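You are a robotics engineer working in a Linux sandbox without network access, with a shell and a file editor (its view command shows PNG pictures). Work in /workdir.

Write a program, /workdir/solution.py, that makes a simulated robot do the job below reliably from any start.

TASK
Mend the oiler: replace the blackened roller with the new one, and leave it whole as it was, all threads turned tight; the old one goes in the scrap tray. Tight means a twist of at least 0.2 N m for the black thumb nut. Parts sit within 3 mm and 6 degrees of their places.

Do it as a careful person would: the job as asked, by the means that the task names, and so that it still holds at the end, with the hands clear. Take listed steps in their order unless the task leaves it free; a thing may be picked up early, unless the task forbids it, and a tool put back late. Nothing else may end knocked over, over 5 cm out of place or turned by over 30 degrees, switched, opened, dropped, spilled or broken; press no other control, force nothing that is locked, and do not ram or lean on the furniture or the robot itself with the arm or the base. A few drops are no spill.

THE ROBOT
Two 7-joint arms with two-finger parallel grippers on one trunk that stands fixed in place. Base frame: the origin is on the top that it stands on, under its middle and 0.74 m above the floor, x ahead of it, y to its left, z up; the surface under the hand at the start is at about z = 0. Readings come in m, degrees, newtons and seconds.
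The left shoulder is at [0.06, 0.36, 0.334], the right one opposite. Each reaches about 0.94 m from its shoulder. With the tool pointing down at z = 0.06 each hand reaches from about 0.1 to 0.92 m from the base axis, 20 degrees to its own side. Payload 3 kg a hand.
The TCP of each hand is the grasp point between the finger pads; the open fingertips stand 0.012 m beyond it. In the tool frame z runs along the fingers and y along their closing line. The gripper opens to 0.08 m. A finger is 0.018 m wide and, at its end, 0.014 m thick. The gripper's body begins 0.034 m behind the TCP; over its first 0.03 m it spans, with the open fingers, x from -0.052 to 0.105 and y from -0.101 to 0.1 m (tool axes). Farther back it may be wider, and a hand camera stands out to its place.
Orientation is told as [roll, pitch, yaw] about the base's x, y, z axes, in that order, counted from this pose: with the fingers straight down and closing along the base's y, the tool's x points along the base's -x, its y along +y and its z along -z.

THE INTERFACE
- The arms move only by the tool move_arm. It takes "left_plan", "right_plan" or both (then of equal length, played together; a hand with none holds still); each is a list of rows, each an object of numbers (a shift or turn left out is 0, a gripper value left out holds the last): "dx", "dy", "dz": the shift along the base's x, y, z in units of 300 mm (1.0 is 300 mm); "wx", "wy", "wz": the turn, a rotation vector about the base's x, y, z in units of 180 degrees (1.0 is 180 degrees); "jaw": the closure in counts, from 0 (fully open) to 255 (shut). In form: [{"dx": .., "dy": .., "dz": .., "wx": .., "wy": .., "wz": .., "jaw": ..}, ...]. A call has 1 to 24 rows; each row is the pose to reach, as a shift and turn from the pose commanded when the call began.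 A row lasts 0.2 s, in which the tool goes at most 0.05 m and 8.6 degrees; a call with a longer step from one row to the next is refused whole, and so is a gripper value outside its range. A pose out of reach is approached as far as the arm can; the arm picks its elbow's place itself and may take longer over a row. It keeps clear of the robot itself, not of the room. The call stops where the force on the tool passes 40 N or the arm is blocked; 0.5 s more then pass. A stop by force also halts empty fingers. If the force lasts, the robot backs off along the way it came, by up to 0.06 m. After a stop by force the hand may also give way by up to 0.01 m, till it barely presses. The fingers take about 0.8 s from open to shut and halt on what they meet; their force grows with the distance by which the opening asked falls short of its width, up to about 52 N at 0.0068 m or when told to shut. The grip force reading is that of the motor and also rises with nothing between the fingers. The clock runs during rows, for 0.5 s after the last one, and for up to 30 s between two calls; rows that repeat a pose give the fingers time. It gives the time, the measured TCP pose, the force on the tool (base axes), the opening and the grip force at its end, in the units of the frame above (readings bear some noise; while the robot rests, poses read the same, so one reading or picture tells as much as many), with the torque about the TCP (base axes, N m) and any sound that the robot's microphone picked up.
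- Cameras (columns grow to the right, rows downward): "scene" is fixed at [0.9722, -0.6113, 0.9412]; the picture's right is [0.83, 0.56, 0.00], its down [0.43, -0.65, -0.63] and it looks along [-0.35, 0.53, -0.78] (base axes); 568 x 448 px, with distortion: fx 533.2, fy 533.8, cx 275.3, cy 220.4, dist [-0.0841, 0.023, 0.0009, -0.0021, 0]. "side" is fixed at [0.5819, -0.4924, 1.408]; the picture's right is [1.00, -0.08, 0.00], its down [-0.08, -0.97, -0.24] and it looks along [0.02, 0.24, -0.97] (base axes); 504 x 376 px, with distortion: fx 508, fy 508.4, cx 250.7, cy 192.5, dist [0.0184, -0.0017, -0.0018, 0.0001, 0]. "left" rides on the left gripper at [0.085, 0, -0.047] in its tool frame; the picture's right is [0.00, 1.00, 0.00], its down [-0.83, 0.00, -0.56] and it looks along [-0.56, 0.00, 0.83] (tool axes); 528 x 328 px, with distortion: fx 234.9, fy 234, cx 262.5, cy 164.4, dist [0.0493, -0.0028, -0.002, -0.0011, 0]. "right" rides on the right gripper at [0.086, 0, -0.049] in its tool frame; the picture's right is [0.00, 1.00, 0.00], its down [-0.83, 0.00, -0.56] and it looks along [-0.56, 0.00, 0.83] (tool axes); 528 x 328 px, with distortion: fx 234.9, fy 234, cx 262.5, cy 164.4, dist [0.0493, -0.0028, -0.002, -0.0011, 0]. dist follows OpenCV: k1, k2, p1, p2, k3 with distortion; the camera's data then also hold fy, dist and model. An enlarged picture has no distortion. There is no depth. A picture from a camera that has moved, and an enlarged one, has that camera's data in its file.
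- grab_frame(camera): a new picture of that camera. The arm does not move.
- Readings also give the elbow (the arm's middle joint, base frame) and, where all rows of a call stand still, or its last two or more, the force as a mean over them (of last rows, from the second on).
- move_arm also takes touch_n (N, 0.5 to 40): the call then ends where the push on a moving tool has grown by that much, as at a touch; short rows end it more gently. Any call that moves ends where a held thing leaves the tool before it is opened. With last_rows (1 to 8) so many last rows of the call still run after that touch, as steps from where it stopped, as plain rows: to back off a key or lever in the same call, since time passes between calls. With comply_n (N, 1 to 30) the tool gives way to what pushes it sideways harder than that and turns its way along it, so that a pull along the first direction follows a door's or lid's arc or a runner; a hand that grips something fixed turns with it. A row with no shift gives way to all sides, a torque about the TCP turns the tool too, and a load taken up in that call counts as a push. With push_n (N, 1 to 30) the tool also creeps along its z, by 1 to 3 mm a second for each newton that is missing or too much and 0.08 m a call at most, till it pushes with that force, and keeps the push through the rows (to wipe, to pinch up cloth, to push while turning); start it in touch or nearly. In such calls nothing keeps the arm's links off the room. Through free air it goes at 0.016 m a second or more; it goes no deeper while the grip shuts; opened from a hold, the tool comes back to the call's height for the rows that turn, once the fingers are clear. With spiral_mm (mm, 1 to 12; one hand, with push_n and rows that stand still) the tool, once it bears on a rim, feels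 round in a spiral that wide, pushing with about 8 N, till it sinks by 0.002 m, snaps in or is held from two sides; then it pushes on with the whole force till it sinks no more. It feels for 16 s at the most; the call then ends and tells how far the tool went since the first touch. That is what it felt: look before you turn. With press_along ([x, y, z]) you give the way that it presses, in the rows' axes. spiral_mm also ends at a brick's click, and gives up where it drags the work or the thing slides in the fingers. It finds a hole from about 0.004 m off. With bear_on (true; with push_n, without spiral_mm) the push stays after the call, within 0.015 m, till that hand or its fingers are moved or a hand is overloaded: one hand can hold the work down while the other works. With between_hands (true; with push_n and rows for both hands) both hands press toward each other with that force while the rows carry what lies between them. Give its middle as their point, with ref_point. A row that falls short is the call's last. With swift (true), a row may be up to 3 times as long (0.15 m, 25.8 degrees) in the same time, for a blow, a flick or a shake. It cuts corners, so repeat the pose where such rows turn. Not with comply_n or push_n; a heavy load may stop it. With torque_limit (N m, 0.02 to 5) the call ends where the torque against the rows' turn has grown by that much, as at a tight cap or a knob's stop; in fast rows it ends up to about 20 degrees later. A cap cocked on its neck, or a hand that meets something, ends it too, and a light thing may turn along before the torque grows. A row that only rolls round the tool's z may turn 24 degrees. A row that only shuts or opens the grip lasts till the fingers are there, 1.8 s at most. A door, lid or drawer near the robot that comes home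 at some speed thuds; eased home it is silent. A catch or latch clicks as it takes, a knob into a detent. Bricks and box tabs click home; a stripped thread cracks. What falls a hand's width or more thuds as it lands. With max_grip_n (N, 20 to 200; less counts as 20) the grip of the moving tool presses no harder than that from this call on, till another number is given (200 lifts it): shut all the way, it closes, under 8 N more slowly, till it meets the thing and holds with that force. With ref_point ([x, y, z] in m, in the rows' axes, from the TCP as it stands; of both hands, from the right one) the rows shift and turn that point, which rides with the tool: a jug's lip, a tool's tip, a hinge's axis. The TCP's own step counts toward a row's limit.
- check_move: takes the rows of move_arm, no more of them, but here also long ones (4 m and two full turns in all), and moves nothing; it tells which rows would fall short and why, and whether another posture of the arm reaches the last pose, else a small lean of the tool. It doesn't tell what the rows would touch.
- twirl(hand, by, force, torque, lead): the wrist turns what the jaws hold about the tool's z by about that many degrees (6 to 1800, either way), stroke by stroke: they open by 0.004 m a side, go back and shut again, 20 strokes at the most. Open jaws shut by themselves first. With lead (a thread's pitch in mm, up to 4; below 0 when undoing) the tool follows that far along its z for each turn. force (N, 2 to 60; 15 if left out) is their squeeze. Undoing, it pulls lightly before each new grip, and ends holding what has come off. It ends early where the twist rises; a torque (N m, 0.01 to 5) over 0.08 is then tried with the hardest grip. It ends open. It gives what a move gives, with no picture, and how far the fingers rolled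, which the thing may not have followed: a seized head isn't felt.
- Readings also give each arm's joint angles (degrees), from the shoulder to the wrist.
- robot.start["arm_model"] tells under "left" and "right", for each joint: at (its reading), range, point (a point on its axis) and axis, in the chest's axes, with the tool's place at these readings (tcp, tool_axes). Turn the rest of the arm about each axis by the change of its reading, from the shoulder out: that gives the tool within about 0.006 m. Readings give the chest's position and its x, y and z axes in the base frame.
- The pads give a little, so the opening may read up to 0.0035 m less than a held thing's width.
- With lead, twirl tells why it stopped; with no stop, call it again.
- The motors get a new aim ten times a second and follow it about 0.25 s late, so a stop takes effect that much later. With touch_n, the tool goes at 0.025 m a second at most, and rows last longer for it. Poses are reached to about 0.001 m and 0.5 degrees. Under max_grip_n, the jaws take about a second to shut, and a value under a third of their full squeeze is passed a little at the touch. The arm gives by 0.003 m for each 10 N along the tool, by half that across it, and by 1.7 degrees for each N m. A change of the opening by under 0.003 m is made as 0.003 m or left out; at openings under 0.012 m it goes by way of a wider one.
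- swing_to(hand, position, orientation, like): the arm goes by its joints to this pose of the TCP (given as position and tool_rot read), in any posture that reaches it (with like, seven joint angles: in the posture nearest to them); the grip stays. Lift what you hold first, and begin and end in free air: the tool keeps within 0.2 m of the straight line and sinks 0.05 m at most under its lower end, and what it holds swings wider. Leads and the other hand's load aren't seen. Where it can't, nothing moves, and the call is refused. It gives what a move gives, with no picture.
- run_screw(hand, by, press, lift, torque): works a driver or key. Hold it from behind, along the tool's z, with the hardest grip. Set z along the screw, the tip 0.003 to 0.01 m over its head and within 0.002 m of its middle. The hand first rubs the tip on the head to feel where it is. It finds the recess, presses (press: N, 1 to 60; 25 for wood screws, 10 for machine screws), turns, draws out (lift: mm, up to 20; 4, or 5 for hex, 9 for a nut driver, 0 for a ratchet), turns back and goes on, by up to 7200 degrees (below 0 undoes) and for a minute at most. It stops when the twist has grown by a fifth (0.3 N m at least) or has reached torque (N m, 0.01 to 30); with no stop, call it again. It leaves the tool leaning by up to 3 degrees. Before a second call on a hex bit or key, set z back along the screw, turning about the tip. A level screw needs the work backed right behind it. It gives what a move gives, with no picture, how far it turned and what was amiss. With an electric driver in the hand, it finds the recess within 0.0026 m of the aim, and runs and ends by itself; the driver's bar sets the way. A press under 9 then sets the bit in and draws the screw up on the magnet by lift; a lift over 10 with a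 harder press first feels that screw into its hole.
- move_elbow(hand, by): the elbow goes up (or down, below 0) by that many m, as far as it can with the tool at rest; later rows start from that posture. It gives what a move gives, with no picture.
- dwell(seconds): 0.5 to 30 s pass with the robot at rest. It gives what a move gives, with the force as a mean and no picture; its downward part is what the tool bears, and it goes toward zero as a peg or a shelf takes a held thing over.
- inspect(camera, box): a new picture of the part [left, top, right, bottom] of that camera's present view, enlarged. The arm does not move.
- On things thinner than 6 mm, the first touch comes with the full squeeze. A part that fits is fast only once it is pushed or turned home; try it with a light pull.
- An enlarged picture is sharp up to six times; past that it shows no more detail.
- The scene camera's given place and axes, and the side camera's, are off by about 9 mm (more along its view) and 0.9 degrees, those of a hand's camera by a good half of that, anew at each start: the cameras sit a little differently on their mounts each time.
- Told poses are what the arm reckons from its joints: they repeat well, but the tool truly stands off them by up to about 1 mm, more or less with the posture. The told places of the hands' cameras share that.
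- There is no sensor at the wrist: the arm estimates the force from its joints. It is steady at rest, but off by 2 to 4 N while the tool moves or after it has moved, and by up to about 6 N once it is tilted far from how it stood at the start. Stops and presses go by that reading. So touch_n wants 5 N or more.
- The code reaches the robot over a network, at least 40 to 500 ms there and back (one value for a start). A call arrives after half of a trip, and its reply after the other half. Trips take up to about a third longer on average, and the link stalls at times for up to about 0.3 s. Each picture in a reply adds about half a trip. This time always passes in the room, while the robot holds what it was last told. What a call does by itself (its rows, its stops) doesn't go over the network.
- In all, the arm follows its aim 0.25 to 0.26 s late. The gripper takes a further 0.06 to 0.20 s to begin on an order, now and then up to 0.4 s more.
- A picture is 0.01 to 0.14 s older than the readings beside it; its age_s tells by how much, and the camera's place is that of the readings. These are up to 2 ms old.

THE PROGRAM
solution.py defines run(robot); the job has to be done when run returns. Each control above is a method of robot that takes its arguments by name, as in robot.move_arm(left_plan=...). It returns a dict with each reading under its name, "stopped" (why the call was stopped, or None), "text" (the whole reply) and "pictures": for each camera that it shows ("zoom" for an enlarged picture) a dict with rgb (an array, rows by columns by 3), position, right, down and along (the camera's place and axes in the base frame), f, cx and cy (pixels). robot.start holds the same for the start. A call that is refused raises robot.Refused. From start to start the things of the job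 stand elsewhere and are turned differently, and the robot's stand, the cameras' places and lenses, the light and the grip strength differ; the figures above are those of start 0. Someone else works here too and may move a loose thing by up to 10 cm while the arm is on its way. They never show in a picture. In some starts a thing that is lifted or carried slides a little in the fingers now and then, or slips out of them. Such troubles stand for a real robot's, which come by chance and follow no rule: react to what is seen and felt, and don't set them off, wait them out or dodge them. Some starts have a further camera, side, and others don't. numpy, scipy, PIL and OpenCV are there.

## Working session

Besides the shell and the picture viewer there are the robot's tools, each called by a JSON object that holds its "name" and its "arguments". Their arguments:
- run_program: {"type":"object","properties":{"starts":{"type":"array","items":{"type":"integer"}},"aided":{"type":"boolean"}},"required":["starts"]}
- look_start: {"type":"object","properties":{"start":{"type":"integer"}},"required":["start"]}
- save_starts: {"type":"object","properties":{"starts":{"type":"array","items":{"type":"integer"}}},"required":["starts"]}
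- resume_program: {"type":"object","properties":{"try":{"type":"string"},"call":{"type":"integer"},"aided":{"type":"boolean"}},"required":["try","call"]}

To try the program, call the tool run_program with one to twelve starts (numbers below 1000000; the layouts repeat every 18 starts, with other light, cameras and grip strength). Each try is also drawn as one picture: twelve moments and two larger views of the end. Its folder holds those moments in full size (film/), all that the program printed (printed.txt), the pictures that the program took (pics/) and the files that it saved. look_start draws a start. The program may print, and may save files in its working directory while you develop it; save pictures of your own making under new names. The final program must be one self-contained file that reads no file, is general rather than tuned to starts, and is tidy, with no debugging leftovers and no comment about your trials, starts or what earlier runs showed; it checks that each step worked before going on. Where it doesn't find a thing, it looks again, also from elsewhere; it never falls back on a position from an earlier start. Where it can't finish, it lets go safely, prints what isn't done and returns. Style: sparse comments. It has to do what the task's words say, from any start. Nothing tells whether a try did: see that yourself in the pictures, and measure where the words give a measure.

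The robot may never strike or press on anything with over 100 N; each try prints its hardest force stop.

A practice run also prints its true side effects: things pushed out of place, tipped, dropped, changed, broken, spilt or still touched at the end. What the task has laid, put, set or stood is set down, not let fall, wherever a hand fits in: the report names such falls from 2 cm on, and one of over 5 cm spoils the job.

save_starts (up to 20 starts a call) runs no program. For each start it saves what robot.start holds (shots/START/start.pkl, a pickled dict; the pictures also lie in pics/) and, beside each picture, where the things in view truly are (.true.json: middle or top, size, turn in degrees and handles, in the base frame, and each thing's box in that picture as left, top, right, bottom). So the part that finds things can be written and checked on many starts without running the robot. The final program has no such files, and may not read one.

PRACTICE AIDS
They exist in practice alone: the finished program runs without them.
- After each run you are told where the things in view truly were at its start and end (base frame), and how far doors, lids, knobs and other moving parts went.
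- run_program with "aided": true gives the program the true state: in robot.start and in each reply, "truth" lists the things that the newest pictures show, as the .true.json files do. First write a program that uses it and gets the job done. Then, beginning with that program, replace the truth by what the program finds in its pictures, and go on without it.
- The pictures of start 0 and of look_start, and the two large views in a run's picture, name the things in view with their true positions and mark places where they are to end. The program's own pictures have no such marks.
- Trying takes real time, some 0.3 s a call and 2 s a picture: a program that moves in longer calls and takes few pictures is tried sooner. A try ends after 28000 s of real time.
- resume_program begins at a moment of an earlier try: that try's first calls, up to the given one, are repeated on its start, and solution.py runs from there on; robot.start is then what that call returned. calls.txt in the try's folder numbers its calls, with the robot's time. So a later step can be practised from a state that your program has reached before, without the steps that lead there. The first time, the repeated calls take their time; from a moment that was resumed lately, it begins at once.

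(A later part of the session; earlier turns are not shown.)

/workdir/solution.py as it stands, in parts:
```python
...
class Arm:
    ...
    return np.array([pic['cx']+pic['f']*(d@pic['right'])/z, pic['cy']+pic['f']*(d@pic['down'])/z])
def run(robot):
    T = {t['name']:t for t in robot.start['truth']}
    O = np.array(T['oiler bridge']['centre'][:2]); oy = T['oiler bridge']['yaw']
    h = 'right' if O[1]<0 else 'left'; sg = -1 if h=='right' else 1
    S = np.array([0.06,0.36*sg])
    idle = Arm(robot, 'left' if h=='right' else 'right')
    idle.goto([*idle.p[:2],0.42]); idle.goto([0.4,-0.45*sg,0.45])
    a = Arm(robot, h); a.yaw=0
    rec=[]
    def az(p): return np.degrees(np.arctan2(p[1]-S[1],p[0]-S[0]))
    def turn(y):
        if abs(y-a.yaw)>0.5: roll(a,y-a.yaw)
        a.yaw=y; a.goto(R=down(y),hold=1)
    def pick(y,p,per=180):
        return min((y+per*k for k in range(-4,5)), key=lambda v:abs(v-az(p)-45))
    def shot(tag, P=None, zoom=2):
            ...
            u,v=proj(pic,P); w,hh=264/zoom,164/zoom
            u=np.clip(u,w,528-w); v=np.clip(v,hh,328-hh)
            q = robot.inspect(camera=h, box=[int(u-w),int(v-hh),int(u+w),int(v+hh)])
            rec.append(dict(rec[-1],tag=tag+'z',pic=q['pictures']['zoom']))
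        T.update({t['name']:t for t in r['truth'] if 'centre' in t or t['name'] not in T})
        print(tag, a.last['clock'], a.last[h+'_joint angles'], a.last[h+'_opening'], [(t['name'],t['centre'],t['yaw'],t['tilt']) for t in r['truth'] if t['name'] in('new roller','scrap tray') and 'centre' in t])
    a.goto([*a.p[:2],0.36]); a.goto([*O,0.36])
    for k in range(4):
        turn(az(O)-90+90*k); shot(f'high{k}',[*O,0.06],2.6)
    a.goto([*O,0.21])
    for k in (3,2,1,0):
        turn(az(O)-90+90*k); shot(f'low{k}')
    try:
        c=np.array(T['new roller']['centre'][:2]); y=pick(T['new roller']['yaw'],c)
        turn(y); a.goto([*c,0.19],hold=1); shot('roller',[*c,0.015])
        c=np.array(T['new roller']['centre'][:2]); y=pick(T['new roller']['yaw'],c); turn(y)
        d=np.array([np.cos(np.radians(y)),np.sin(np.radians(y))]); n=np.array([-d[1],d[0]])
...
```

{"name": "run_program", "arguments": {"starts": [0,1,2,3,4,5,6,7,8], "aided": true}}

```text
start 0: the program ran to its end; ended at 68 s after 58 calls; force stops 0; side effects: none; picture: runs/009_start0/film.png
truly, at the start (base frame, m): new roller middle [0.684, -0.265, 0.015], turned -55.0 degrees; yellow upper roller middle [0.6, -0.145, 0.06], turned 0.0 degrees; oiler bridge middle [0.6, -0.145, 0.115], turned 0.0 degrees; black thumb nut middle [0.543, -0.163, 0.107], turned 0.0 degrees; black thumb nut middle [0.657, -0.127, 0.107], turned 0.0 degrees; blackened roller middle [0.6, -0.145, 0.03], turned 0.0 degrees; scrap tray top [0.865, -0.03, 0.004], turned 0.0 degrees; oiler leaflet middle [0.597, 0.222, 0.133], turned -11.0 degrees; wooden roller rest middle [0.782, -0.231, 0.016], turned -16.0 degrees
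truly, at the end (base frame, m): new roller middle [0.683, -0.264, 0.015], turned -55.0 degrees; yellow upper roller middle [0.6, -0.145, 0.06], turned 0.0 degrees; oiler bridge middle [0.6, -0.145, 0.115], turned 0.0 degrees; black thumb nut middle [0.543, -0.163, 0.107], turned 0.0 degrees; black thumb nut middle [0.657, -0.127, 0.107], turned 0.0 degrees; blackened roller middle [0.6, -0.145, 0.03], turned 0.0 degrees; scrap tray top [0.865, -0.03, 0.004], turned 0.0 degrees; scrap tray middle [0.865, -0.03, 0.015], turned 0.0 degrees; wooden roller rest middle [0.782, -0.231, 0.016], turned -16.0 degrees; oiler leaflet middle [0.597, 0.222, 0.133], turned -11.0 degrees; grey parts tray middle [0.335, -0.075, 0.008], turned 0.0 degrees
high0 11.7 [10.0, 4.7, 12.1, 108.6, -1.2, 66.8, 91.0] 0.08 [('new roller', [0.684, -0.265, 0.015], -55.0, 0)]
high1 15.2 [7.3, 4.8, 14.8, 108.6, -1.2, 66.8, 0.9] 0.08 [('new roller', [0.684, -0.265, 0.015], -55.0, 0)]
high2 18.6 [4.6, 5.0, 17.7, 108.3, -1.7, 67.2, -88.8] 0.08 [('new roller', [0.684, -0.265, 0.015], -55.0, 0)]
high3 22.2 [1.8, 4.9, 20.6, 108.6, -2.1, 66.7, -178.5] 0.08 [('new roller', [0.684, -0.265, 0.015], -55.0, 0)]
low3 25.7 [2.6, 14.9, 19.7, 119.2, -7.1, 46.9, -175.1] 0.08 [('new roller', [0.684, -0.265, 0.015], -55.0, 0), ('scrap tray', [0.865, -0.03, 0.015], 0.0, 0)]
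low2 28.8 [11.8, 14.5, 10.2, 118.8, -3.3, 47.2, -87.7] 0.08 [('new roller', [0.684, -0.265, 0.015], -55.0, 0), ('scrap tray', [0.865, -0.03, 0.015], 0.0, 0)]
low1 31.9 [20.8, 14.1, 0.9, 119.2, -0.1, 46.7, 0.2] 0.08 [('new roller', [0.684, -0.265, 0.015], -55.0, 0), ('scrap tray', [0.865, -0.03, 0.015], 0.0, 0)]
low0 34.9 [29.7, 14.2, -8.3, 119.4, 2.7, 46.5, 87.9] 0.08 [('new roller', [0.684, -0.265, 0.015], -55.0, 0), ('scrap tray', [0.865, -0.03, 0.015], 0.0, 0)]
roller 40.9 [1.6, 23.6, 7.6, 108.3, -4.0, 48.2, -113.8] 0.08 [('new roller', [0.684, -0.265, 0.015], -55.0, 0), ('scrap tray', [0.865, -0.03, 0.015], 0.0, 0)]
off -0.008000000000000028 0.044819076505402865
roller2 44.0 [1.3, 29.9, 7.0, 108.3, -5.2, 41.9, -113.7] 0.0419 [('new roller', [0.684, -0.265, 0.015], -55.0, 0), ('scrap tray', [0.865, -0.03, 0.015], 0.0, 0)]
down 48.0 [0.6885, -0.2718, 0.0177] [-0.1, 0.0, 125.0] F [1.0, 0.3, -1.0] T [-0.13, 0.18, 0.2] op 0.0419 0.1 stop  []
grip 49.2 [0.6886, -0.2718, 0.018] [-0.1, 0.0, 125.0] F [1.4, 0.1, -1.0] T [-0.08, 0.19, 0.2] op 0.029 52.3 stop  []
held 51.1 [0.8, 24.1, 7.7, 107.5, -4.1, 48.6, -114.4] 0.029 [('new roller', [0.683, -0.265, 0.187], -55.0, 1), ('scrap tray', [0.865, -0.03, 0.015], 0.0, 0)]
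held2 53.2 [7.3, 14.7, 11.8, 122.3, -4.3, 43.3, -103.2] 0.029 [('new roller', [0.595, -0.168, 0.186], -55.0, 1), ('scrap tray', [0.865, -0.03, 0.015], 0.0, 0)]
held3 55.2 [0.3, 24.2, 8.3, 107.4, -4.5, 48.5, -114.1] 0.029 [('new roller', [0.684, -0.265, 0.187], -55.0, 1), ('scrap tray', [0.865, -0.03, 0.015], 0.0, 0)]
after 62.3 [0.1, 24.2, 8.6, 107.4, -4.6, 48.5, -114.0] 0.0419 [('new roller', [0.683, -0.264, 0.015], -55.0, 0), ('scrap tray', [0.865, -0.03, 0.015], 0.0, 0)]
tray 67.7 [25.5, 37.1, -4.2, 81.2, 2.9, 62.1, -1.6] 0.0798 [('new roller', [0.683, -0.264, 0.015], -55.0, 0), ('scrap tray', [0.865, -0.03, 0.015], 0.0, 0)]

start 1: the program ran to its end; ended at 64 s after 58 calls; force stops 0; side effects: none; picture: runs/009_start1/film.png
truly, at the start (base frame, m): new roller middle [0.371, 0.229, 0.015], turned -165.0 degrees; yellow upper roller middle [0.6, 0.145, 0.06], turned 180.0 degrees; red wick bar middle [0.6, 0.145, 0.082], turned 180.0 degrees; oiler bridge middle [0.6, 0.145, 0.115], turned 180.0 degrees; black thumb nut middle [0.657, 0.163, 0.107], turned 180.0 degrees; black thumb nut middle [0.543, 0.127, 0.107], turned 180.0 degrees; blackened roller middle [0.6, 0.145, 0.03], turned 180.0 degrees; scrap tray top [0.335, 0.03, 0.004], turned 180.0 degrees; oiler leaflet middle [0.517, -0.231, 0.133], turned 174.0 degrees; wooden roller rest middle [0.36, 0.16, 0.016], turned 180.0 degrees; grey parts tray middle [0.865, 0.075, 0.008], turned 180.0 degrees; scrap tray middle [0.335, 0.03, 0.015], turned 180.0 degrees
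truly, at the end (base frame, m): new roller middle [0.372, 0.227, 0.015], turned -170.0 degrees; yellow upper roller middle [0.6, 0.145, 0.06], turned 180.0 degrees; red wick bar middle [0.6, 0.145, 0.082], turned 180.0 degrees; oiler bridge middle [0.6, 0.145, 0.115], turned 180.0 degrees; black thumb nut middle [0.657, 0.163, 0.107], turned 180.0 degrees; black thumb nut middle [0.543, 0.127, 0.107], turned 180.0 degrees; blackened roller middle [0.6, 0.145, 0.03], turned 180.0 degrees; scrap tray top [0.335, 0.03, 0.004], turned 180.0 degrees; scrap tray middle [0.335, 0.03, 0.015], turned 180.0 degrees; wooden roller rest middle [0.36, 0.16, 0.016], turned 180.0 degrees; oiler leaflet middle [0.517, -0.231, 0.133], turned 174.0 degrees
 [7.5, 4.8, 14.7, 108.6, -1.3, 66.7, -89.2] 0.08 [('new roller', [0.371, 0.229, 0.015], -165.0, 0)]
high1 13.4 [10.4, 4.6, 11.6, 108.8, -0.9, 66.5, 0.6] 0.08 [('new roller', [0.371, 0.229, 0.015], -165.0, 0)]
high2 16.0 [13.3, 4.6, 8.7, 108.7, -0.8, 66.7, 90.5] 0.08 [('new roller', [0.371, 0.229, 0.015], -165.0, 0)]
high3 22.2 [80.4, 91.4, -120.4, 102.1, 84.7, 119.9, 118.7] 0.08 [('new roller', [0.371, 0.229, 0.015], -165.0, 0)]
low3 25.8 [89.3, 96.1, -103.5, 112.7, 90.7, 104.7, 118.8] 0.08 [('new roller', [0.371, 0.229, 0.015], -165.0, 0), ('scrap tray', [0.335, 0.03, 0.015], 180.0, 0)]
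low2 28.2 [92.1, 77.7, -94.0, 113.1, 77.2, 88.8, 30.2] 0.08 [('new roller', [0.371, 0.229, 0.015], -165.0, 0), ('scrap tray', [0.335, 0.03, 0.015], 180.0, 0)]
low1 30.7 [92.4, 71.2, -90.8, 113.2, 72.3, 83.5, -58.6] 0.08 [('new roller', [0.371, 0.229, 0.015], -165.0, 0), ('scrap tray', [0.335, 0.03, 0.015], 180.0, 0)]
low0 33.2 [92.1, 62.2, -86.2, 113.7, 65.4, 76.3, -146.3] 0.08 [('new roller', [0.371, 0.229, 0.015], -165.0, 0), ('scrap tray', [0.335, 0.03, 0.015], 180.0, 0)]
roller 39.7 [136.5, 62.2, -106.1, 160.2, 65.6, 69.1, -25.1] 0.08 [('new roller', [0.371, 0.229, 0.015], -165.0, 0), ('scrap tray', [0.335, 0.03, 0.015], 180.0, 0)]
off -0.008000000000000028 0.11186772731138844
roller2 42.1 [133.2, 58.5, -93.5, 161.7, 76.1, 61.2, -27.9] 0.0421 [('new roller', [0.371, 0.229, 0.015], -165.0, 0), ('scrap tray', [0.335, 0.03, 0.015], 180.0, 0)]
down 45.6 [0.364, 0.2266, 0.0179] [0.0, 0.0, -1.9] F [1.8, 1.8, 0.0] T [-0.22, 0.11, 0.02] op 0.0421 0.0 stop  []
grip 47.2 [0.3639, 0.2265, 0.018] [0.0, 0.0, -1.9] F [1.7, 1.8, -0.1] T [-0.24, 0.11, 0.03] op 0.0335 42.0 stop  []
held 49.0 [141.5, 55.8, -109.3, 162.0, 60.9, 63.4, -21.2] 0.0335 [('new roller', [0.372, 0.228, 0.188], -169.0, 0), ('scrap tray', [0.335, 0.03, 0.015], 180.0, 0)]
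held2 51.3 [88.6, 49.8, -78.0, 117.7, 56.4, 63.9, -18.7] 0.0335 [('new roller', [0.609, 0.175, 0.187], -169.0, 0), ('scrap tray', [0.335, 0.03, 0.015], 180.0, 0)]
held3 53.6 [141.7, 54.7, -109.6, 161.9, 60.2, 62.4, -20.8] 0.0335 [('new roller', [0.373, 0.228, 0.187], -169.0, 0), ('scrap tray', [0.335, 0.03, 0.015], 180.0, 0)]
after 59.5 [142.9, 52.8, -110.7, 162.3, 58.9, 60.7, -20.0] 0.0421 [('new roller', [0.372, 0.227, 0.015], -170.0, 0), ('scrap tray', [0.335, 0.03, 0.015], 180.0, 0)]
tray 64.1 [150.2, 50.3, -101.8, 144.0, 56.3, 65.0, -40.5] 0.08 [('new roller', [0.372, 0.227, 0.015], -170.0, 0), ('scrap tray', [0.335, 0.03, 0.015], 180.0, 0)]

start 2: the program ran to its end; ended at 70 s after 58 calls; force stops 0; side effects: none; picture: runs/009_start2/film.png
truly, at the start (base frame, m): new roller middle [0.607, -0.323, 0.015], turned 15.0 degrees; yellow upper roller middle [0.5, -0.145, 0.06], turned 0.0 degrees; red wick bar middle [0.5, -0.145, 0.082], turned 0.0 degrees; oiler bridge middle [0.5, -0.145, 0.115], turned 0.0 degrees; black thumb nut middle [0.443, -0.163, 0.107], turned 0.0 degrees; black thumb nut middle [0.557, -0.127, 0.107], turned 0.0 degrees; blackened roller middle [0.5, -0.145, 0.03], turned 0.0 degrees; scrap tray top [0.765, -0.03, 0.004], turned 0.0 degrees; oiler leaflet middle [0.595, 0.244, 0.133], turned 13.0 degrees; wooden roller rest middle [0.696, -0.276, 0.016], turned -4.0 degrees; scrap tray middle [0.765, -0.03, 0.015], turned 0.0 degrees
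truly, at the end (base frame, m): new roller middle [0.608, -0.323, 0.015], turned 15.0 degrees; yellow upper roller middle [0.5, -0.145, 0.06], turned 0.0 degrees; red wick bar middle [0.5, -0.145, 0.082], turned 0.0 degrees; oiler bridge middle [0.5, -0.145, 0.115], turned 0.0 degrees; black thumb nut middle [0.443, -0.163, 0.107], turned 0.0 degrees; black thumb nut middle [0.557, -0.127, 0.107], turned 0.0 degrees; blackened roller middle [0.5, -0.145, 0.03], turned 0.0 degrees; scrap tray top [0.765, -0.03, 0.004], turned 0.0 degrees; scrap tray middle [0.765, -0.03, 0.015], turned 0.0 degrees; wooden roller rest middle [0.696, -0.276, 0.016], turned -5.0 degrees; oiler leaflet middle [0.595, 0.244, 0.133], turned 13.0 degrees
high0 10.8 [2.0, -12.0, 22.7, 126.7, 5.0, 64.6, 86.1] 0.08 [('new roller', [0.607, -0.323, 0.015], 15.0, 0)]
high1 14.4 [10.3, -11.4, 14.9, 126.7, 3.3, 64.4, -2.5] 0.08 [('new roller', [0.607, -0.323, 0.015], 15.0, 0)]
high2 18.1 [18.0, -11.1, 7.6, 126.7, 1.5, 64.4, -91.1] 0.08 [('new roller', [0.607, -0.323, 0.015], 15.0, 0)]
high3 21.8 [25.5, -11.2, 0.5, 127.1, -0.1, 64.0, -180.0] 0.08 [('new roller', [0.607, -0.323, 0.015], 15.0, 0)]
low3 25.5 [25.4, 0.4, 0.7, 138.0, -0.3, 41.5, -179.8] 0.08 [('new roller', [0.607, -0.323, 0.015], 15.0, 0), ('scrap tray', [0.765, -0.03, 0.015], 0.0, 0)]
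low2 28.8 [24.8, 0.4, 1.2, 138.0, 0.0, 41.5, -90.1] 0.08 [('new roller', [0.607, -0.323, 0.015], 15.0, 0), ('scrap tray', [0.765, -0.03, 0.015], 0.0, 0)]
low1 32.1 [24.3, 0.4, 1.8, 138.0, -0.3, 41.6, 0.3] 0.08 [('new roller', [0.607, -0.323, 0.015], 15.0, 0), ('scrap tray', [0.765, -0.03, 0.015], 0.0, 0)]
low0 35.4 [23.9, 0.4, 2.2, 138.1, -0.3, 41.4, 90.1] 0.08 [('new roller', [0.607, -0.323, 0.015], 15.0, 0), ('scrap tray', [0.765, -0.03, 0.015], 0.0, 0)]
roller 40.9 [10.1, 11.3, -6.3, 126.8, 1.6, 42.1, -12.2] 0.08 [('new roller', [0.607, -0.323, 0.015], 15.0, 0), ('scrap tray', [0.765, -0.03, 0.015], 0.0, 0)]
off -0.008000000000000028 0.056012786322195286
roller2 44.4 [12.2, 17.3, -8.3, 129.3, 4.1, 33.7, -14.0] 0.0418 [('new roller', [0.607, -0.323, 0.015], 15.0, 0), ('scrap tray', [0.765, -0.03, 0.015], 0.0, 0)]
down 48.6 [0.5997, -0.3251, 0.0179] [-0.2, 0.1, 14.9] F [1.4, -1.6, 1.1] T [0.22, 0.18, 0.22] op 0.0418 0.1 stop  []
grip 50.1 [0.5995, -0.325, 0.0179] [-0.2, 0.1, 14.9] F [1.2, -1.7, 1.1] T [0.22, 0.23, 0.21] op 0.0288 49.8 stop  []
held 52.1 [12.0, 10.2, -8.2, 128.4, 1.9, 41.7, -12.5] 0.0288 [('new roller', [0.607, -0.322, 0.188], 15.0, 0), ('scrap tray', [0.765, -0.03, 0.015], 0.0, 0)]
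held2 54.5 [22.3, 1.0, 0.5, 140.9, -0.2, 38.3, 8.1] 0.0288 [('new roller', [0.508, -0.173, 0.187], 15.0, 0), ('scrap tray', [0.765, -0.03, 0.015], 0.0, 0)]
held3 57.0 [11.2, 10.2, -7.5, 128.6, 2.1, 41.2, -12.9] 0.0288 [('new roller', [0.607, -0.323, 0.187], 15.0, 0), ('scrap tray', [0.765, -0.03, 0.015], 0.0, 0)]
after 63.8 [12.6, 10.0, -8.9, 128.7, 2.5, 41.3, -13.2] 0.0418 [('new roller', [0.608, -0.323, 0.015], 15.0, 0), ('scrap tray', [0.765, -0.03, 0.015], 0.0, 0)]
tray 69.3 [25.4, 36.8, -0.3, 81.7, -0.2, 61.8, 0.3] 0.08 [('new roller', [0.608, -0.323, 0.015], 15.0, 0), ('scrap tray', [0.765, -0.03, 0.015], 0.0, 0)]

start 3: the program ran to its end; ended at 63 s after 56 calls; force stops 0; side effects: none; picture: runs/009_start3/film.png
truly, at the start (base frame, m): new roller middle [0.351, 0.293, 0.015], turned 75.0 degrees; yellow upper roller middle [0.6, 0.145, 0.06], turned -180.0 degrees; red wick bar middle [0.6, 0.145, 0.082], turned -180.0 degrees; oiler bridge middle [0.6, 0.145, 0.115], turned 180.0 degrees; black thumb nut middle [0.657, 0.163, 0.107], turned -180.0 degrees; black thumb nut middle [0.543, 0.127, 0.107], turned -180.0 degrees; blackened roller middle [0.6, 0.145, 0.03], turned -180.0 degrees; scrap tray top [0.419, 0.05, 0.004], turned -178.0 degrees; oiler leaflet middle [0.608, -0.196, 0.133], turned 170.0 degrees; wooden roller rest middle [0.447, 0.318, 0.016], turned -150.0 degrees; scrap tray middle [0.419, 0.05, 0.015], turned -178.0 degrees
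truly, at the end (base frame, m): new roller middle [0.351, 0.293, 0.015], turned 75.0 degrees; yellow upper roller middle [0.6, 0.145, 0.06], turned -180.0 degrees; red wick bar middle [0.6, 0.145, 0.082], turned -180.0 degrees; oiler bridge middle [0.6, 0.145, 0.115], turned 180.0 degrees; black thumb nut middle [0.657, 0.163, 0.107], turned -180.0 degrees; black thumb nut middle [0.543, 0.127, 0.107], turned -180.0 degrees; blackened roller middle [0.6, 0.145, 0.03], turned -180.0 degrees; scrap tray top [0.419, 0.05, 0.004], turned -178.0 degrees; scrap tray middle [0.419, 0.05, 0.015], turned -178.0 degrees; oiler leaflet middle [0.608, -0.196, 0.133], turned 170.0 degrees; wooden roller rest middle [0.447, 0.318, 0.016], turned -150.0 degrees
4.8, 16.7, 108.6, -1.6, 66.7, 1.2] 0.08 [('new roller', [0.351, 0.293, 0.015], 75.0, 0), ('scrap tray', [0.419, 0.05, 0.015], -178.0, 0)]
high2 17.3 [8.9, 4.7, 13.3, 108.7, -1.2, 66.6, 90.7] 0.08 [('new roller', [0.351, 0.293, 0.015], 75.0, 0), ('scrap tray', [0.419, 0.05, 0.015], -178.0, 0)]
high3 24.0 [78.1, 95.2, -123.4, 101.9, 88.1, 123.6, 118.8] 0.08 [('new roller', [0.351, 0.293, 0.015], 75.0, 0), ('scrap tray', [0.419, 0.05, 0.015], -178.0, 0)]
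low3 26.8 [86.4, 98.8, -109.9, 111.0, 91.3, 111.7, 118.9] 0.08 [('new roller', [0.351, 0.293, 0.015], 75.0, 0), ('scrap tray', [0.419, 0.05, 0.015], -178.0, 0)]
low2 29.4 [92.1, 77.0, -97.9, 111.7, 75.1, 92.2, 30.8] 0.08 [('new roller', [0.351, 0.293, 0.015], 75.0, 0), ('scrap tray', [0.419, 0.05, 0.015], -178.0, 0)]
low1 32.0 [92.9, 69.3, -94.2, 112.0, 69.3, 86.2, -57.8] 0.08 [('new roller', [0.351, 0.293, 0.015], 75.0, 0), ('scrap tray', [0.419, 0.05, 0.015], -178.0, 0)]
low0 34.9 [93.4, 58.8, -89.1, 112.8, 61.1, 77.9, -144.5] 0.08 [('new roller', [0.351, 0.293, 0.015], 75.0, 0), ('scrap tray', [0.419, 0.05, 0.015], -178.0, 0)]
roller 41.3 [135.5, 69.4, -117.2, 165.3, 58.8, 76.4, 27.2] 0.08 [('new roller', [0.351, 0.293, 0.015], 75.0, 0), ('scrap tray', [0.419, 0.05, 0.015], -178.0, 0)]
off -0.008000000000000028 0.10760705104149162
roller2 43.9 [135.0, 65.0, -105.0, 167.7, 70.0, 68.5, 26.0] 0.0421 [('new roller', [0.351, 0.293, 0.015], 75.0, 0), ('scrap tray', [0.419, 0.05, 0.015], -178.0, 0)]
down 47.5 [0.3483, 0.2854, 0.0542] [0.0, -0.2, 58.3] F [0.7, -0.3, 0.9] T [0.04, 0.04, -0.07] op 0.0421 0.2 stop  []
grip 48.7 [0.3483, 0.2854, 0.0543] [0.0, -0.2, 58.3] F [0.6, -0.3, 0.9] T [0.02, 0.02, -0.07] op 0.0 31.0 stop  []
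held 50.5 [139.6, 65.6, -119.2, 165.9, 56.2, 72.8, 30.7] 0.0 [('new roller', [0.351, 0.293, 0.015], 75.0, 0), ('scrap tray', [0.419, 0.05, 0.015], -178.0, 0)]
held2 53.0 [91.4, 50.9, -84.0, 116.7, 55.5, 69.0, 41.8] 0.0 [('new roller', [0.351, 0.293, 0.015], 75.0, 0), ('scrap tray', [0.419, 0.05, 0.015], -178.0, 0)]
held3 55.3 [140.0, 64.9, -119.5, 165.9, 55.8, 72.1, 31.1] 0.0 [('new roller', [0.351, 0.293, 0.015], 75.0, 0), ('scrap tray', [0.419, 0.05, 0.015], -178.0, 0)]
after 57.8 [139.9, 64.9, -119.5, 165.9, 55.8, 72.1, 31.1] 0.0426 [('new roller', [0.351, 0.293, 0.015], 75.0, 0), ('scrap tray', [0.419, 0.05, 0.015], -178.0, 0)]
tray 62.8 [136.3, 43.1, -101.2, 135.0, 48.0, 64.9, -51.8] 0.08 [('new roller', [0.351, 0.293, 0.015], 75.0, 0), ('scrap tray', [0.419, 0.05, 0.015], -178.0, 0)]

start 4: the program ran to its end; ended at 43 s after 42 calls; force stops 0; side effects: none; picture: runs/009_start4/film.png
truly, at the start (base frame, m): new roller middle [0.56, -0.07, 0.015], turned -165.0 degrees; yellow upper roller middle [0.6, -0.145, 0.06], turned 0.0 degrees; oiler bridge middle [0.6, -0.145, 0.115], turned 0.0 degrees; black thumb nut middle [0.543, -0.163, 0.107], turned 0.0 degrees; black thumb nut middle [0.657, -0.127, 0.107], turned 0.0 degrees; blackened roller middle [0.6, -0.145, 0.03], turned 0.0 degrees; scrap tray top [0.865, -0.03, 0.004], turned 0.0 degrees; oiler leaflet middle [0.475, 0.226, 0.133], turned -10.0 degrees
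truly, at the end (base frame, m): new roller middle [0.56, -0.07, 0.015], turned -165.0 degrees; yellow upper roller middle [0.6, -0.145, 0.06], turned 0.0 degrees; red wick bar middle [0.6, -0.145, 0.082], turned 0.0 degrees; oiler bridge middle [0.6, -0.145, 0.115], turned 0.0 degrees; black thumb nut middle [0.543, -0.163, 0.107], turned 0.0 degrees; black thumb nut middle [0.657, -0.127, 0.107], turned 0.0 degrees; blackened roller middle [0.6, -0.145, 0.03], turned 0.0 degrees; scrap tray top [0.865, -0.03, 0.004], turned 0.0 degrees; wooden roller rest middle [0.84, -0.16, 0.016], turned 0.0 degrees; scrap tray middle [0.865, -0.03, 0.015], turned 0.0 degrees; oiler leaflet middle [0.475, 0.226, 0.133], turned -10.0 degrees; grey parts tray middle [0.335, -0.075, 0.008], turned 0.0 degrees
high0 10.1 [9.5, 4.7, 12.7, 108.6, -1.3, 66.8, 90.8] 0.0799 [('new roller', [0.56, -0.07, 0.015], -165.0, 0)]
high1 13.3 [6.9, 4.7, 15.3, 108.7, -1.3, 66.7, 1.1] 0.0799 [('new roller', [0.56, -0.07, 0.015], -165.0, 0)]
high2 16.6 [4.2, 5.0, 18.1, 108.4, -1.7, 67.0, -88.8] 0.0799 [('new roller', [0.56, -0.07, 0.015], -165.0, 0)]
high3 20.0 [1.4, 4.9, 21.1, 108.7, -2.1, 66.7, -178.6] 0.0799 [('new roller', [0.56, -0.07, 0.015], -165.0, 0)]
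low3 23.2 [2.3, 15.0, 20.1, 119.2, -7.2, 46.8, -175.1] 0.0799 [('new roller', [0.56, -0.07, 0.015], -165.0, 0), ('scrap tray', [0.865, -0.03, 0.015], 0.0, 0)]
low2 26.1 [11.5, 14.4, 10.5, 119.0, -3.4, 47.1, -87.9] 0.0799 [('new roller', [0.56, -0.07, 0.015], -165.0, 0), ('scrap tray', [0.865, -0.03, 0.015], 0.0, 0)]
low1 29.1 [20.6, 14.1, 1.2, 119.3, -0.5, 46.5, 0.3] 0.0799 [('new roller', [0.56, -0.07, 0.015], -165.0, 0), ('scrap tray', [0.865, -0.03, 0.015], 0.0, 0)]
low0 32.0 [29.6, 14.3, -8.1, 119.1, 2.5, 46.8, 88.5] 0.0799 [('new roller', [0.56, -0.07, 0.015], -165.0, 0), ('scrap tray', [0.865, -0.03, 0.015], 0.0, 0)]
roller 36.5 [25.7, 15.5, 4.5, 120.7, -2.0, 43.7, 16.8] 0.0799 [('new roller', [0.56, -0.07, 0.015], -165.0, 0), ('scrap tray', [0.865, -0.03, 0.015], 0.0, 0)]
off -0.008000000000000028 0.0
tray 42.1 [19.8, 36.6, 3.3, 82.1, -2.3, 61.2, 1.4] 0.0799 [('new roller', [0.56, -0.07, 0.015], -165.0, 0), ('scrap tray', [0.865, -0.03, 0.015], 0.0, 0)]

start 5: the program ran to its end; ended at 78 s after 58 calls; force stops 0; side effects: none; picture: runs/009_start5/film.png
truly, at the start (base frame, m): new roller middle [0.641, -0.248, 0.015], turned 148.0 degrees; yellow upper roller middle [0.5, -0.145, 0.06], turned 0.0 degrees; red wick bar middle [0.5, -0.145, 0.082], turned 0.0 degrees; oiler bridge middle [0.5, -0.145, 0.115], turned 0.0 degrees; black thumb nut middle [0.443, -0.163, 0.107], turned 0.0 degrees; black thumb nut middle [0.557, -0.127, 0.107], turned 0.0 degrees; blackened roller middle [0.5, -0.145, 0.03], turned 0.0 degrees; scrap tray top [0.765, -0.03, 0.004], turned 0.0 degrees; oiler leaflet middle [0.395, 0.24, 0.133], turned 9.0 degrees; scrap tray middle [0.765, -0.03, 0.015], turned 0.0 degrees; wooden roller rest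 middle [0.74, -0.16, 0.016], turned 0.0 degrees
truly, at the end (base frame, m): new roller middle [0.642, -0.248, 0.015], turned 149.0 degrees; yellow upper roller middle [0.5, -0.145, 0.06], turned 0.0 degrees; red wick bar middle [0.5, -0.145, 0.082], turned 0.0 degrees; oiler bridge middle [0.5, -0.145, 0.115], turned 0.0 degrees; black thumb nut middle [0.443, -0.163, 0.107], turned 0.0 degrees; black thumb nut middle [0.557, -0.127, 0.107], turned 0.0 degrees; blackened roller middle [0.5, -0.145, 0.03], turned 0.0 degrees; scrap tray top [0.765, -0.03, 0.004], turned 0.0 degrees; scrap tray middle [0.765, -0.03, 0.015], turned 0.0 degrees; wooden roller rest middle [0.74, -0.16, 0.016], turned 0.0 degrees; oiler leaflet middle [0.395, 0.24, 0.133], turned 9.0 degrees
high0 11.9 [-3.1, -12.5, 27.5, 126.8, 6.3, 64.6, 84.8] 0.0799 [('new roller', [0.641, -0.248, 0.015], 148.0, 0)]
high1 16.2 [6.1, -11.7, 18.8, 126.8, 4.3, 64.4, -3.3] 0.0799 [('new roller', [0.641, -0.248, 0.015], 148.0, 0)]
high2 20.5 [14.4, -11.2, 11.0, 126.7, 2.4, 64.5, -91.9] 0.0799 [('new roller', [0.641, -0.248, 0.015], 148.0, 0)]
high3 24.8 [22.2, -11.1, 3.7, 126.8, 0.7, 64.3, -180.4] 0.0799 [('new roller', [0.641, -0.248, 0.015], 148.0, 0)]
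low3 29.1 [22.2, 0.5, 3.9, 137.9, -0.1, 41.7, -179.8] 0.0799 [('new roller', [0.641, -0.248, 0.015], 148.0, 0), ('scrap tray', [0.765, -0.03, 0.015], 0.0, 0)]
low2 32.7 [21.9, 0.5, 4.2, 137.8, -0.1, 42.0, -89.9] 0.0799 [('new roller', [0.641, -0.248, 0.015], 148.0, 0), ('scrap tray', [0.765, -0.03, 0.015], 0.0, 0)]
low1 36.4 [21.6, 0.5, 4.4, 137.9, 0.2, 41.7, -0.3] 0.0799 [('new roller', [0.641, -0.248, 0.015], 148.0, 0), ('scrap tray', [0.765, -0.03, 0.015], 0.0, 0)]
low0 40.0 [21.4, 0.5, 4.7, 138.0, -0.3, 41.6, 90.4] 0.0799 [('new roller', [0.641, -0.248, 0.015], 148.0, 0), ('scrap tray', [0.765, -0.03, 0.015], 0.0, 0)]
roller 45.4 [12.1, 17.5, -1.2, 117.5, 0.5, 44.9, 42.6] 0.0799 [('new roller', [0.641, -0.248, 0.015], 148.0, 0), ('scrap tray', [0.765, -0.03, 0.015], 0.0, 0)]
off 0.01999999999999995 0.013596888903291037
roller2 49.5 [11.1, 25.9, -1.4, 115.0, 1.0, 39.0, 41.1] 0.0422 [('new roller', [0.641, -0.248, 0.015], 148.0, 0), ('scrap tray', [0.765, -0.03, 0.015], 0.0, 0)]
down 54.1 [0.6581, -0.2588, 0.0177] [0.0, -0.1, -32.1] F [-0.5, -1.7, 1.5] T [0.12, -0.01, 0.19] op 0.0422 0.1 stop  []
grip 55.6 [0.658, -0.2588, 0.0178] [0.0, -0.1, -32.1] F [-0.5, -0.3, 1.5] T [-0.07, -0.04, 0.18] op 0.0289 40.4 stop  []
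held 57.8 [11.5, 19.7, -2.0, 114.3, 0.9, 46.0, 41.2] 0.0289 [('new roller', [0.64, -0.248, 0.187], 149.0, 0), ('scrap tray', [0.765, -0.03, 0.015], 0.0, 0)]
held2 60.5 [19.5, 0.9, 3.3, 141.1, -0.2, 37.9, 55.1] 0.0289 [('new roller', [0.483, -0.164, 0.187], 149.0, 0), ('scrap tray', [0.765, -0.03, 0.015], 0.0, 0)]
held3 63.2 [11.4, 19.8, -1.9, 114.2, 0.8, 45.9, 41.2] 0.0289 [('new roller', [0.641, -0.248, 0.187], 149.0, 0), ('scrap tray', [0.765, -0.03, 0.015], 0.0, 0)]
after 70.9 [11.8, 19.7, -2.3, 114.3, 1.0, 45.9, 41.1] 0.0422 [('new roller', [0.642, -0.248, 0.015], 149.0, 0), ('scrap tray', [0.765, -0.03, 0.015], 0.0, 0)]
tray 76.7 [18.3, 36.9, 8.9, 82.1, -6.1, 61.5, 3.3] 0.0799 [('new roller', [0.642, -0.248, 0.015], 149.0, 0), ('scrap tray', [0.765, -0.03, 0.015], 0.0, 0)]

start 6: the program ran to its end; ended at 52 s after 58 calls; force stops 0; side effects: none; picture: runs/009_start6/film.png
truly, at the start (base frame, m): new roller middle [0.582, -0.203, 0.015], turned 5.0 degrees; yellow upper roller middle [0.5, -0.145, 0.06], turned 0.0 degrees; red wick bar middle [0.5, -0.145, 0.082], turned 0.0 degrees; oiler bridge middle [0.5, -0.145, 0.115], turned 0.0 degrees; black thumb nut middle [0.443, -0.163, 0.107], turned 0.0 degrees; black thumb nut middle [0.557, -0.127, 0.107], turned 0.0 degrees; blackened roller middle [0.5, -0.145, 0.03], turned 0.0 degrees; scrap tray top [0.765, -0.03, 0.004], turned 0.0 degrees; oiler leaflet middle [0.505, 0.209, 0.133], turned -4.0 degrees; scrap tray middle [0.765, -0.03, 0.015], turned 0.0 degrees
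truly, at the end (base frame, m): new roller middle [0.582, -0.204, 0.015], turned 4.0 degrees; yellow upper roller middle [0.5, -0.145, 0.06], turned 0.0 degrees; red wick bar middle [0.5, -0.145, 0.082], turned 0.0 degrees; oiler bridge middle [0.5, -0.145, 0.115], turned 0.0 degrees; black thumb nut middle [0.443, -0.163, 0.107], turned 0.0 degrees; black thumb nut middle [0.557, -0.127, 0.107], turned 0.0 degrees; blackened roller middle [0.5, -0.145, 0.03], turned 0.0 degrees; scrap tray top [0.765, -0.03, 0.004], turned 0.0 degrees; scrap tray middle [0.765, -0.03, 0.015], turned 0.0 degrees; wooden roller rest middle [0.74, -0.16, 0.016], turned 0.0 degrees; oiler leaflet middle [0.505, 0.209, 0.133], turned -4.0 degrees
high0 9.4 [2.4, -12.0, 22.3, 126.8, 5.1, 64.5, 86.1] 0.08 [('new roller', [0.582, -0.203, 0.015], 5.0, 0)]
high1 11.9 [10.6, -11.4, 14.6, 126.8, 3.1, 64.4, -2.3] 0.08 [('new roller', [0.582, -0.203, 0.015], 5.0, 0)]
high2 14.4 [18.4, -11.2, 7.3, 126.9, 1.3, 64.2, -91.0] 0.08 [('new roller', [0.582, -0.203, 0.015], 5.0, 0)]
high3 17.0 [25.8, -11.1, 0.3, 126.9, -0.1, 64.2, -179.9] 0.08 [('new roller', [0.582, -0.203, 0.015], 5.0, 0)]
low3 19.5 [25.6, 0.4, 0.4, 138.0, -0.2, 41.6, -179.8] 0.08 [('new roller', [0.582, -0.203, 0.015], 5.0, 0), ('scrap tray', [0.765, -0.03, 0.015], 0.0, 0)]
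low2 21.9 [25.1, 0.5, 0.9, 137.8, 0.1, 41.8, -90.2] 0.08 [('new roller', [0.582, -0.203, 0.015], 5.0, 0), ('scrap tray', [0.765, -0.03, 0.015], 0.0, 0)]
low1 24.3 [24.7, 0.5, 1.3, 137.9, 0.1, 41.7, -0.1] 0.08 [('new roller', [0.582, -0.203, 0.015], 5.0, 0), ('scrap tray', [0.765, -0.03, 0.015], 0.0, 0)]
low0 26.7 [24.3, 0.4, 1.7, 138.0, -0.1, 41.4, 90.0] 0.08 [('new roller', [0.582, -0.203, 0.015], 5.0, 0), ('scrap tray', [0.765, -0.03, 0.015], 0.0, 0)]
roller 30.3 [18.0, 10.8, -1.4, 127.6, 0.7, 41.7, 11.0] 0.08 [('new roller', [0.582, -0.203, 0.015], 5.0, 0), ('scrap tray', [0.765, -0.03, 0.015], 0.0, 0)]
off 0.03999999999999993 0.01434267053926661
roller2 32.6 [19.6, 22.8, -3.8, 120.2, 2.7, 37.1, 8.9] 0.042 [('new roller', [0.582, -0.203, 0.015], 5.0, 0), ('scrap tray', [0.765, -0.03, 0.015], 0.0, 0)]
down 36.2 [0.6218, -0.1998, 0.0184] [0.2, 0.0, 5.1] F [0.9, 1.9, 1.2] T [-0.13, 0.25, 0.27] op 0.042 0.1 stop  []
grip 37.4 [0.6217, -0.1999, 0.0186] [0.2, 0.0, 5.1] F [0.3, 2.1, 3.5] T [-0.11, 0.08, 0.25] op 0.0289 54.5 stop  []
held 39.1 [19.4, 16.4, -3.5, 119.2, 1.6, 44.3, 9.7] 0.0289 [('new roller', [0.582, -0.204, 0.187], 4.0, 1), ('scrap tray', [0.765, -0.03, 0.015], 0.0, 0)]
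held2 40.8 [23.4, 0.8, -0.6, 141.2, 0.2, 37.8, 17.5] 0.0289 [('new roller', [0.46, -0.179, 0.187], 4.0, 1), ('scrap tray', [0.765, -0.03, 0.015], 0.0, 0)]
held3 42.4 [18.8, 16.4, -3.0, 119.3, 1.4, 44.2, 9.8] 0.0289 [('new roller', [0.582, -0.204, 0.186], 4.0, 1), ('scrap tray', [0.765, -0.03, 0.015], 0.0, 0)]
after 48.3 [18.2, 16.2, -2.3, 119.5, 1.1, 44.1, 10.0] 0.0419 [('new roller', [0.582, -0.204, 0.015], 4.0, 0), ('scrap tray', [0.765, -0.03, 0.015], 0.0, 0)]
tray 52.0 [23.0, 36.7, 2.8, 81.8, -2.0, 61.9, 1.0] 0.0799 [('new roller', [0.582, -0.204, 0.015], 4.0, 0), ('scrap tray', [0.765, -0.03, 0.015], 0.0, 0)]

start 7: the program ran to its end; ended at 41 s after 42 calls; force stops 0; side effects: none; picture: runs/009_start7/film.png
truly, at the start (base frame, m): new roller middle [0.677, -0.231, 0.015], turned -145.0 degrees; yellow upper roller middle [0.6, -0.145, 0.06], turned 0.0 degrees; red wick bar middle [0.6, -0.145, 0.082], turned 0.0 degrees; oiler bridge middle [0.6, -0.145, 0.115], turned 0.0 degrees; black thumb nut middle [0.543, -0.163, 0.107], turned 0.0 degrees; black thumb nut middle [0.657, -0.127, 0.107], turned 0.0 degrees; blackened roller middle [0.6, -0.145, 0.03], turned 0.0 degrees; scrap tray top [0.865, -0.03, 0.004], turned 0.0 degrees; oiler leaflet middle [0.662, 0.199, 0.133], turned 10.0 degrees; grey parts tray middle [0.335, -0.075, 0.008], turned 0.0 degrees
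truly, at the end (base frame, m): new roller middle [0.677, -0.231, 0.015], turned -145.0 degrees; yellow upper roller middle [0.6, -0.145, 0.06], turned 0.0 degrees; red wick bar middle [0.6, -0.145, 0.082], turned 0.0 degrees; oiler bridge middle [0.6, -0.145, 0.115], turned 0.0 degrees; black thumb nut middle [0.543, -0.163, 0.107], turned 0.0 degrees; black thumb nut middle [0.657, -0.127, 0.107], turned 0.0 degrees; blackened roller middle [0.6, -0.145, 0.03], turned 0.0 degrees; scrap tray top [0.865, -0.03, 0.004], turned 0.0 degrees; wooden roller rest middle [0.84, -0.16, 0.016], turned 0.0 degrees; scrap tray middle [0.865, -0.03, 0.015], turned 0.0 degrees; oiler leaflet middle [0.662, 0.199, 0.133], turned 10.0 degrees; grey parts tray middle [0.335, -0.075, 0.008], turned 0.0 degrees
high0 10.0 [11.8, 4.8, 10.2, 108.4, -1.1, 67.0, 90.5] 0.0802 [('new roller', [0.677, -0.231, 0.015], -145.0, 0)]
high1 13.0 [9.0, 4.9, 13.1, 108.4, -1.1, 66.9, 0.8] 0.0802 [('new roller', [0.677, -0.231, 0.015], -145.0, 0)]
high2 16.1 [6.2, 4.9, 16.0, 108.4, -1.6, 67.0, -88.7] 0.0802 [('new roller', [0.677, -0.231, 0.015], -145.0, 0)]
high3 19.1 [3.3, 4.9, 19.0, 108.6, -1.8, 66.7, -178.6] 0.0802 [('new roller', [0.677, -0.231, 0.015], -145.0, 0)]
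low3 22.3 [4.0, 14.9, 18.3, 119.2, -6.4, 46.8, -175.5] 0.0802 [('new roller', [0.677, -0.231, 0.015], -145.0, 0), ('scrap tray', [0.865, -0.03, 0.015], 0.0, 0)]
low2 25.1 [13.1, 14.4, 8.9, 119.0, -3.0, 46.9, -88.1] 0.0802 [('new roller', [0.677, -0.231, 0.015], -145.0, 0), ('scrap tray', [0.865, -0.03, 0.015], 0.0, 0)]
low1 27.9 [21.9, 14.1, -0.2, 119.3, 0.2, 46.5, -0.4] 0.0802 [('new roller', [0.677, -0.231, 0.015], -145.0, 0), ('scrap tray', [0.865, -0.03, 0.015], 0.0, 0)]
low0 30.7 [30.8, 14.3, -9.4, 119.2, 3.2, 46.8, 87.6] 0.0802 [('new roller', [0.677, -0.231, 0.015], -145.0, 0), ('scrap tray', [0.865, -0.03, 0.015], 0.0, 0)]
roller 35.1 [14.3, 23.6, -2.8, 108.1, 1.5, 48.5, -24.1] 0.0802 [('new roller', [0.677, -0.231, 0.015], -145.0, 0), ('scrap tray', [0.865, -0.03, 0.015], 0.0, 0)]
off -0.008000000000000028 0.0
tray 40.3 [23.5, 36.9, -1.5, 81.6, 1.0, 61.8, -0.6] 0.0802 [('new roller', [0.677, -0.231, 0.015], -145.0, 0), ('scrap tray', [0.865, -0.03, 0.015], 0.0, 0)]

start 8: the program ran to its end; ended at 34 s after 42 calls; force stops 0; side effects: none; picture: runs/009_start8/film.png
truly, at the start (base frame, m): new roller middle [0.581, -0.211, 0.015], turned -11.0 degrees; yellow upper roller middle [0.55, -0.145, 0.06], turned 0.0 degrees; oiler bridge middle [0.55, -0.145, 0.115], turned 0.0 degrees; black thumb nut middle [0.493, -0.163, 0.107], turned 0.0 degrees; black thumb nut middle [0.607, -0.127, 0.107], turned 0.0 degrees; blackened roller middle [0.55, -0.145, 0.03], turned 0.0 degrees; scrap tray top [0.815, -0.03, 0.004], turned 0.0 degrees; oiler leaflet middle [0.465, 0.169, 0.133], turned 0.0 degrees; scrap tray middle [0.815, -0.03, 0.015], turned 0.0 degrees
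truly, at the end (base frame, m): new roller middle [0.581, -0.211, 0.015], turned -11.0 degrees; yellow upper roller middle [0.55, -0.145, 0.06], turned 0.0 degrees; oiler bridge middle [0.55, -0.145, 0.115], turned 0.0 degrees; black thumb nut middle [0.493, -0.163, 0.107], turned 0.0 degrees; black thumb nut middle [0.607, -0.127, 0.107], turned 0.0 degrees; blackened roller middle [0.55, -0.145, 0.03], turned 0.0 degrees; scrap tray top [0.815, -0.03, 0.004], turned 0.0 degrees; scrap tray middle [0.815, -0.03, 0.015], turned 0.0 degrees; wooden roller rest middle [0.79, -0.16, 0.016], turned 0.0 degrees; oiler leaflet middle [0.465, 0.169, 0.133], turned 0.0 degrees
high0 8.4 [5.6, -3.4, 17.8, 118.1, 1.2, 65.3, 89.2] 0.08 [('new roller', [0.581, -0.211, 0.015], -11.0, 0)]
high1 10.8 [8.1, -3.3, 15.3, 118.1, 1.0, 65.3, -0.5] 0.08 [('new roller', [0.581, -0.211, 0.015], -11.0, 0)]
high2 13.4 [10.6, -3.3, 12.9, 118.1, 0.6, 65.3, -90.5] 0.08 [('new roller', [0.581, -0.211, 0.015], -11.0, 0)]
high3 15.8 [13.1, -3.5, 10.5, 118.5, 0.6, 64.7, -180.1] 0.08 [('new roller', [0.581, -0.211, 0.015], -11.0, 0)]
low3 18.2 [13.2, 7.4, 10.6, 128.8, -2.2, 44.0, -178.4] 0.08 [('new roller', [0.581, -0.211, 0.015], -11.0, 0), ('scrap tray', [0.815, -0.03, 0.015], 0.0, 0)]
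low2 20.6 [18.1, 7.4, 5.6, 128.7, -0.9, 44.2, -89.6] 0.08 [('new roller', [0.581, -0.211, 0.015], -11.0, 0), ('scrap tray', [0.815, -0.03, 0.015], 0.0, 0)]
low1 22.9 [22.9, 7.2, 0.7, 129.0, 0.2, 43.7, -0.2] 0.08 [('new roller', [0.581, -0.211, 0.015], -11.0, 0), ('scrap tray', [0.815, -0.03, 0.015], 0.0, 0)]
low0 25.3 [27.9, 7.2, -4.2, 129.1, 0.5, 43.6, 89.5] 0.08 [('new roller', [0.581, -0.211, 0.015], -11.0, 0), ('scrap tray', [0.815, -0.03, 0.015], 0.0, 0)]
roller 28.6 [19.1, 10.2, -3.3, 128.4, 1.2, 41.3, 26.0] 0.08 [('new roller', [0.581, -0.211, 0.015], -11.0, 0), ('scrap tray', [0.815, -0.03, 0.015], 0.0, 0)]
off -0.008000000000000028 0.0
tray 33.5 [23.5, 36.6, 0.1, 82.0, 0.2, 61.3, 0.0] 0.08 [('new roller', [0.581, -0.211, 0.015], -11.0, 0), ('scrap tray', [0.815, -0.03, 0.015], 0.0, 0)]
```

```bash
cd /workdir; cat >> lib0.py <<'EOF'
_p=print
def print(*a):
    with open('log.txt','a') as f: _p(*a,file=f)
EOF
cp lib0.py dev/; python3 - <<'EOF'
s=open('solution.py').read()
i=s.index('def run(robot)')
body=s[i:].replace("abs(v-az(p)-45)","abs(v-az(p)+45*sg)").replace("turn(az(O)-90+90*k)","turn(az(O)+sg*(90-90*k))")
open('dev/collect_body.py','w').write(body)
open('solution.py','w').write(open('lib0.py').read()+body)
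EOF
```

```text
(no output)
```

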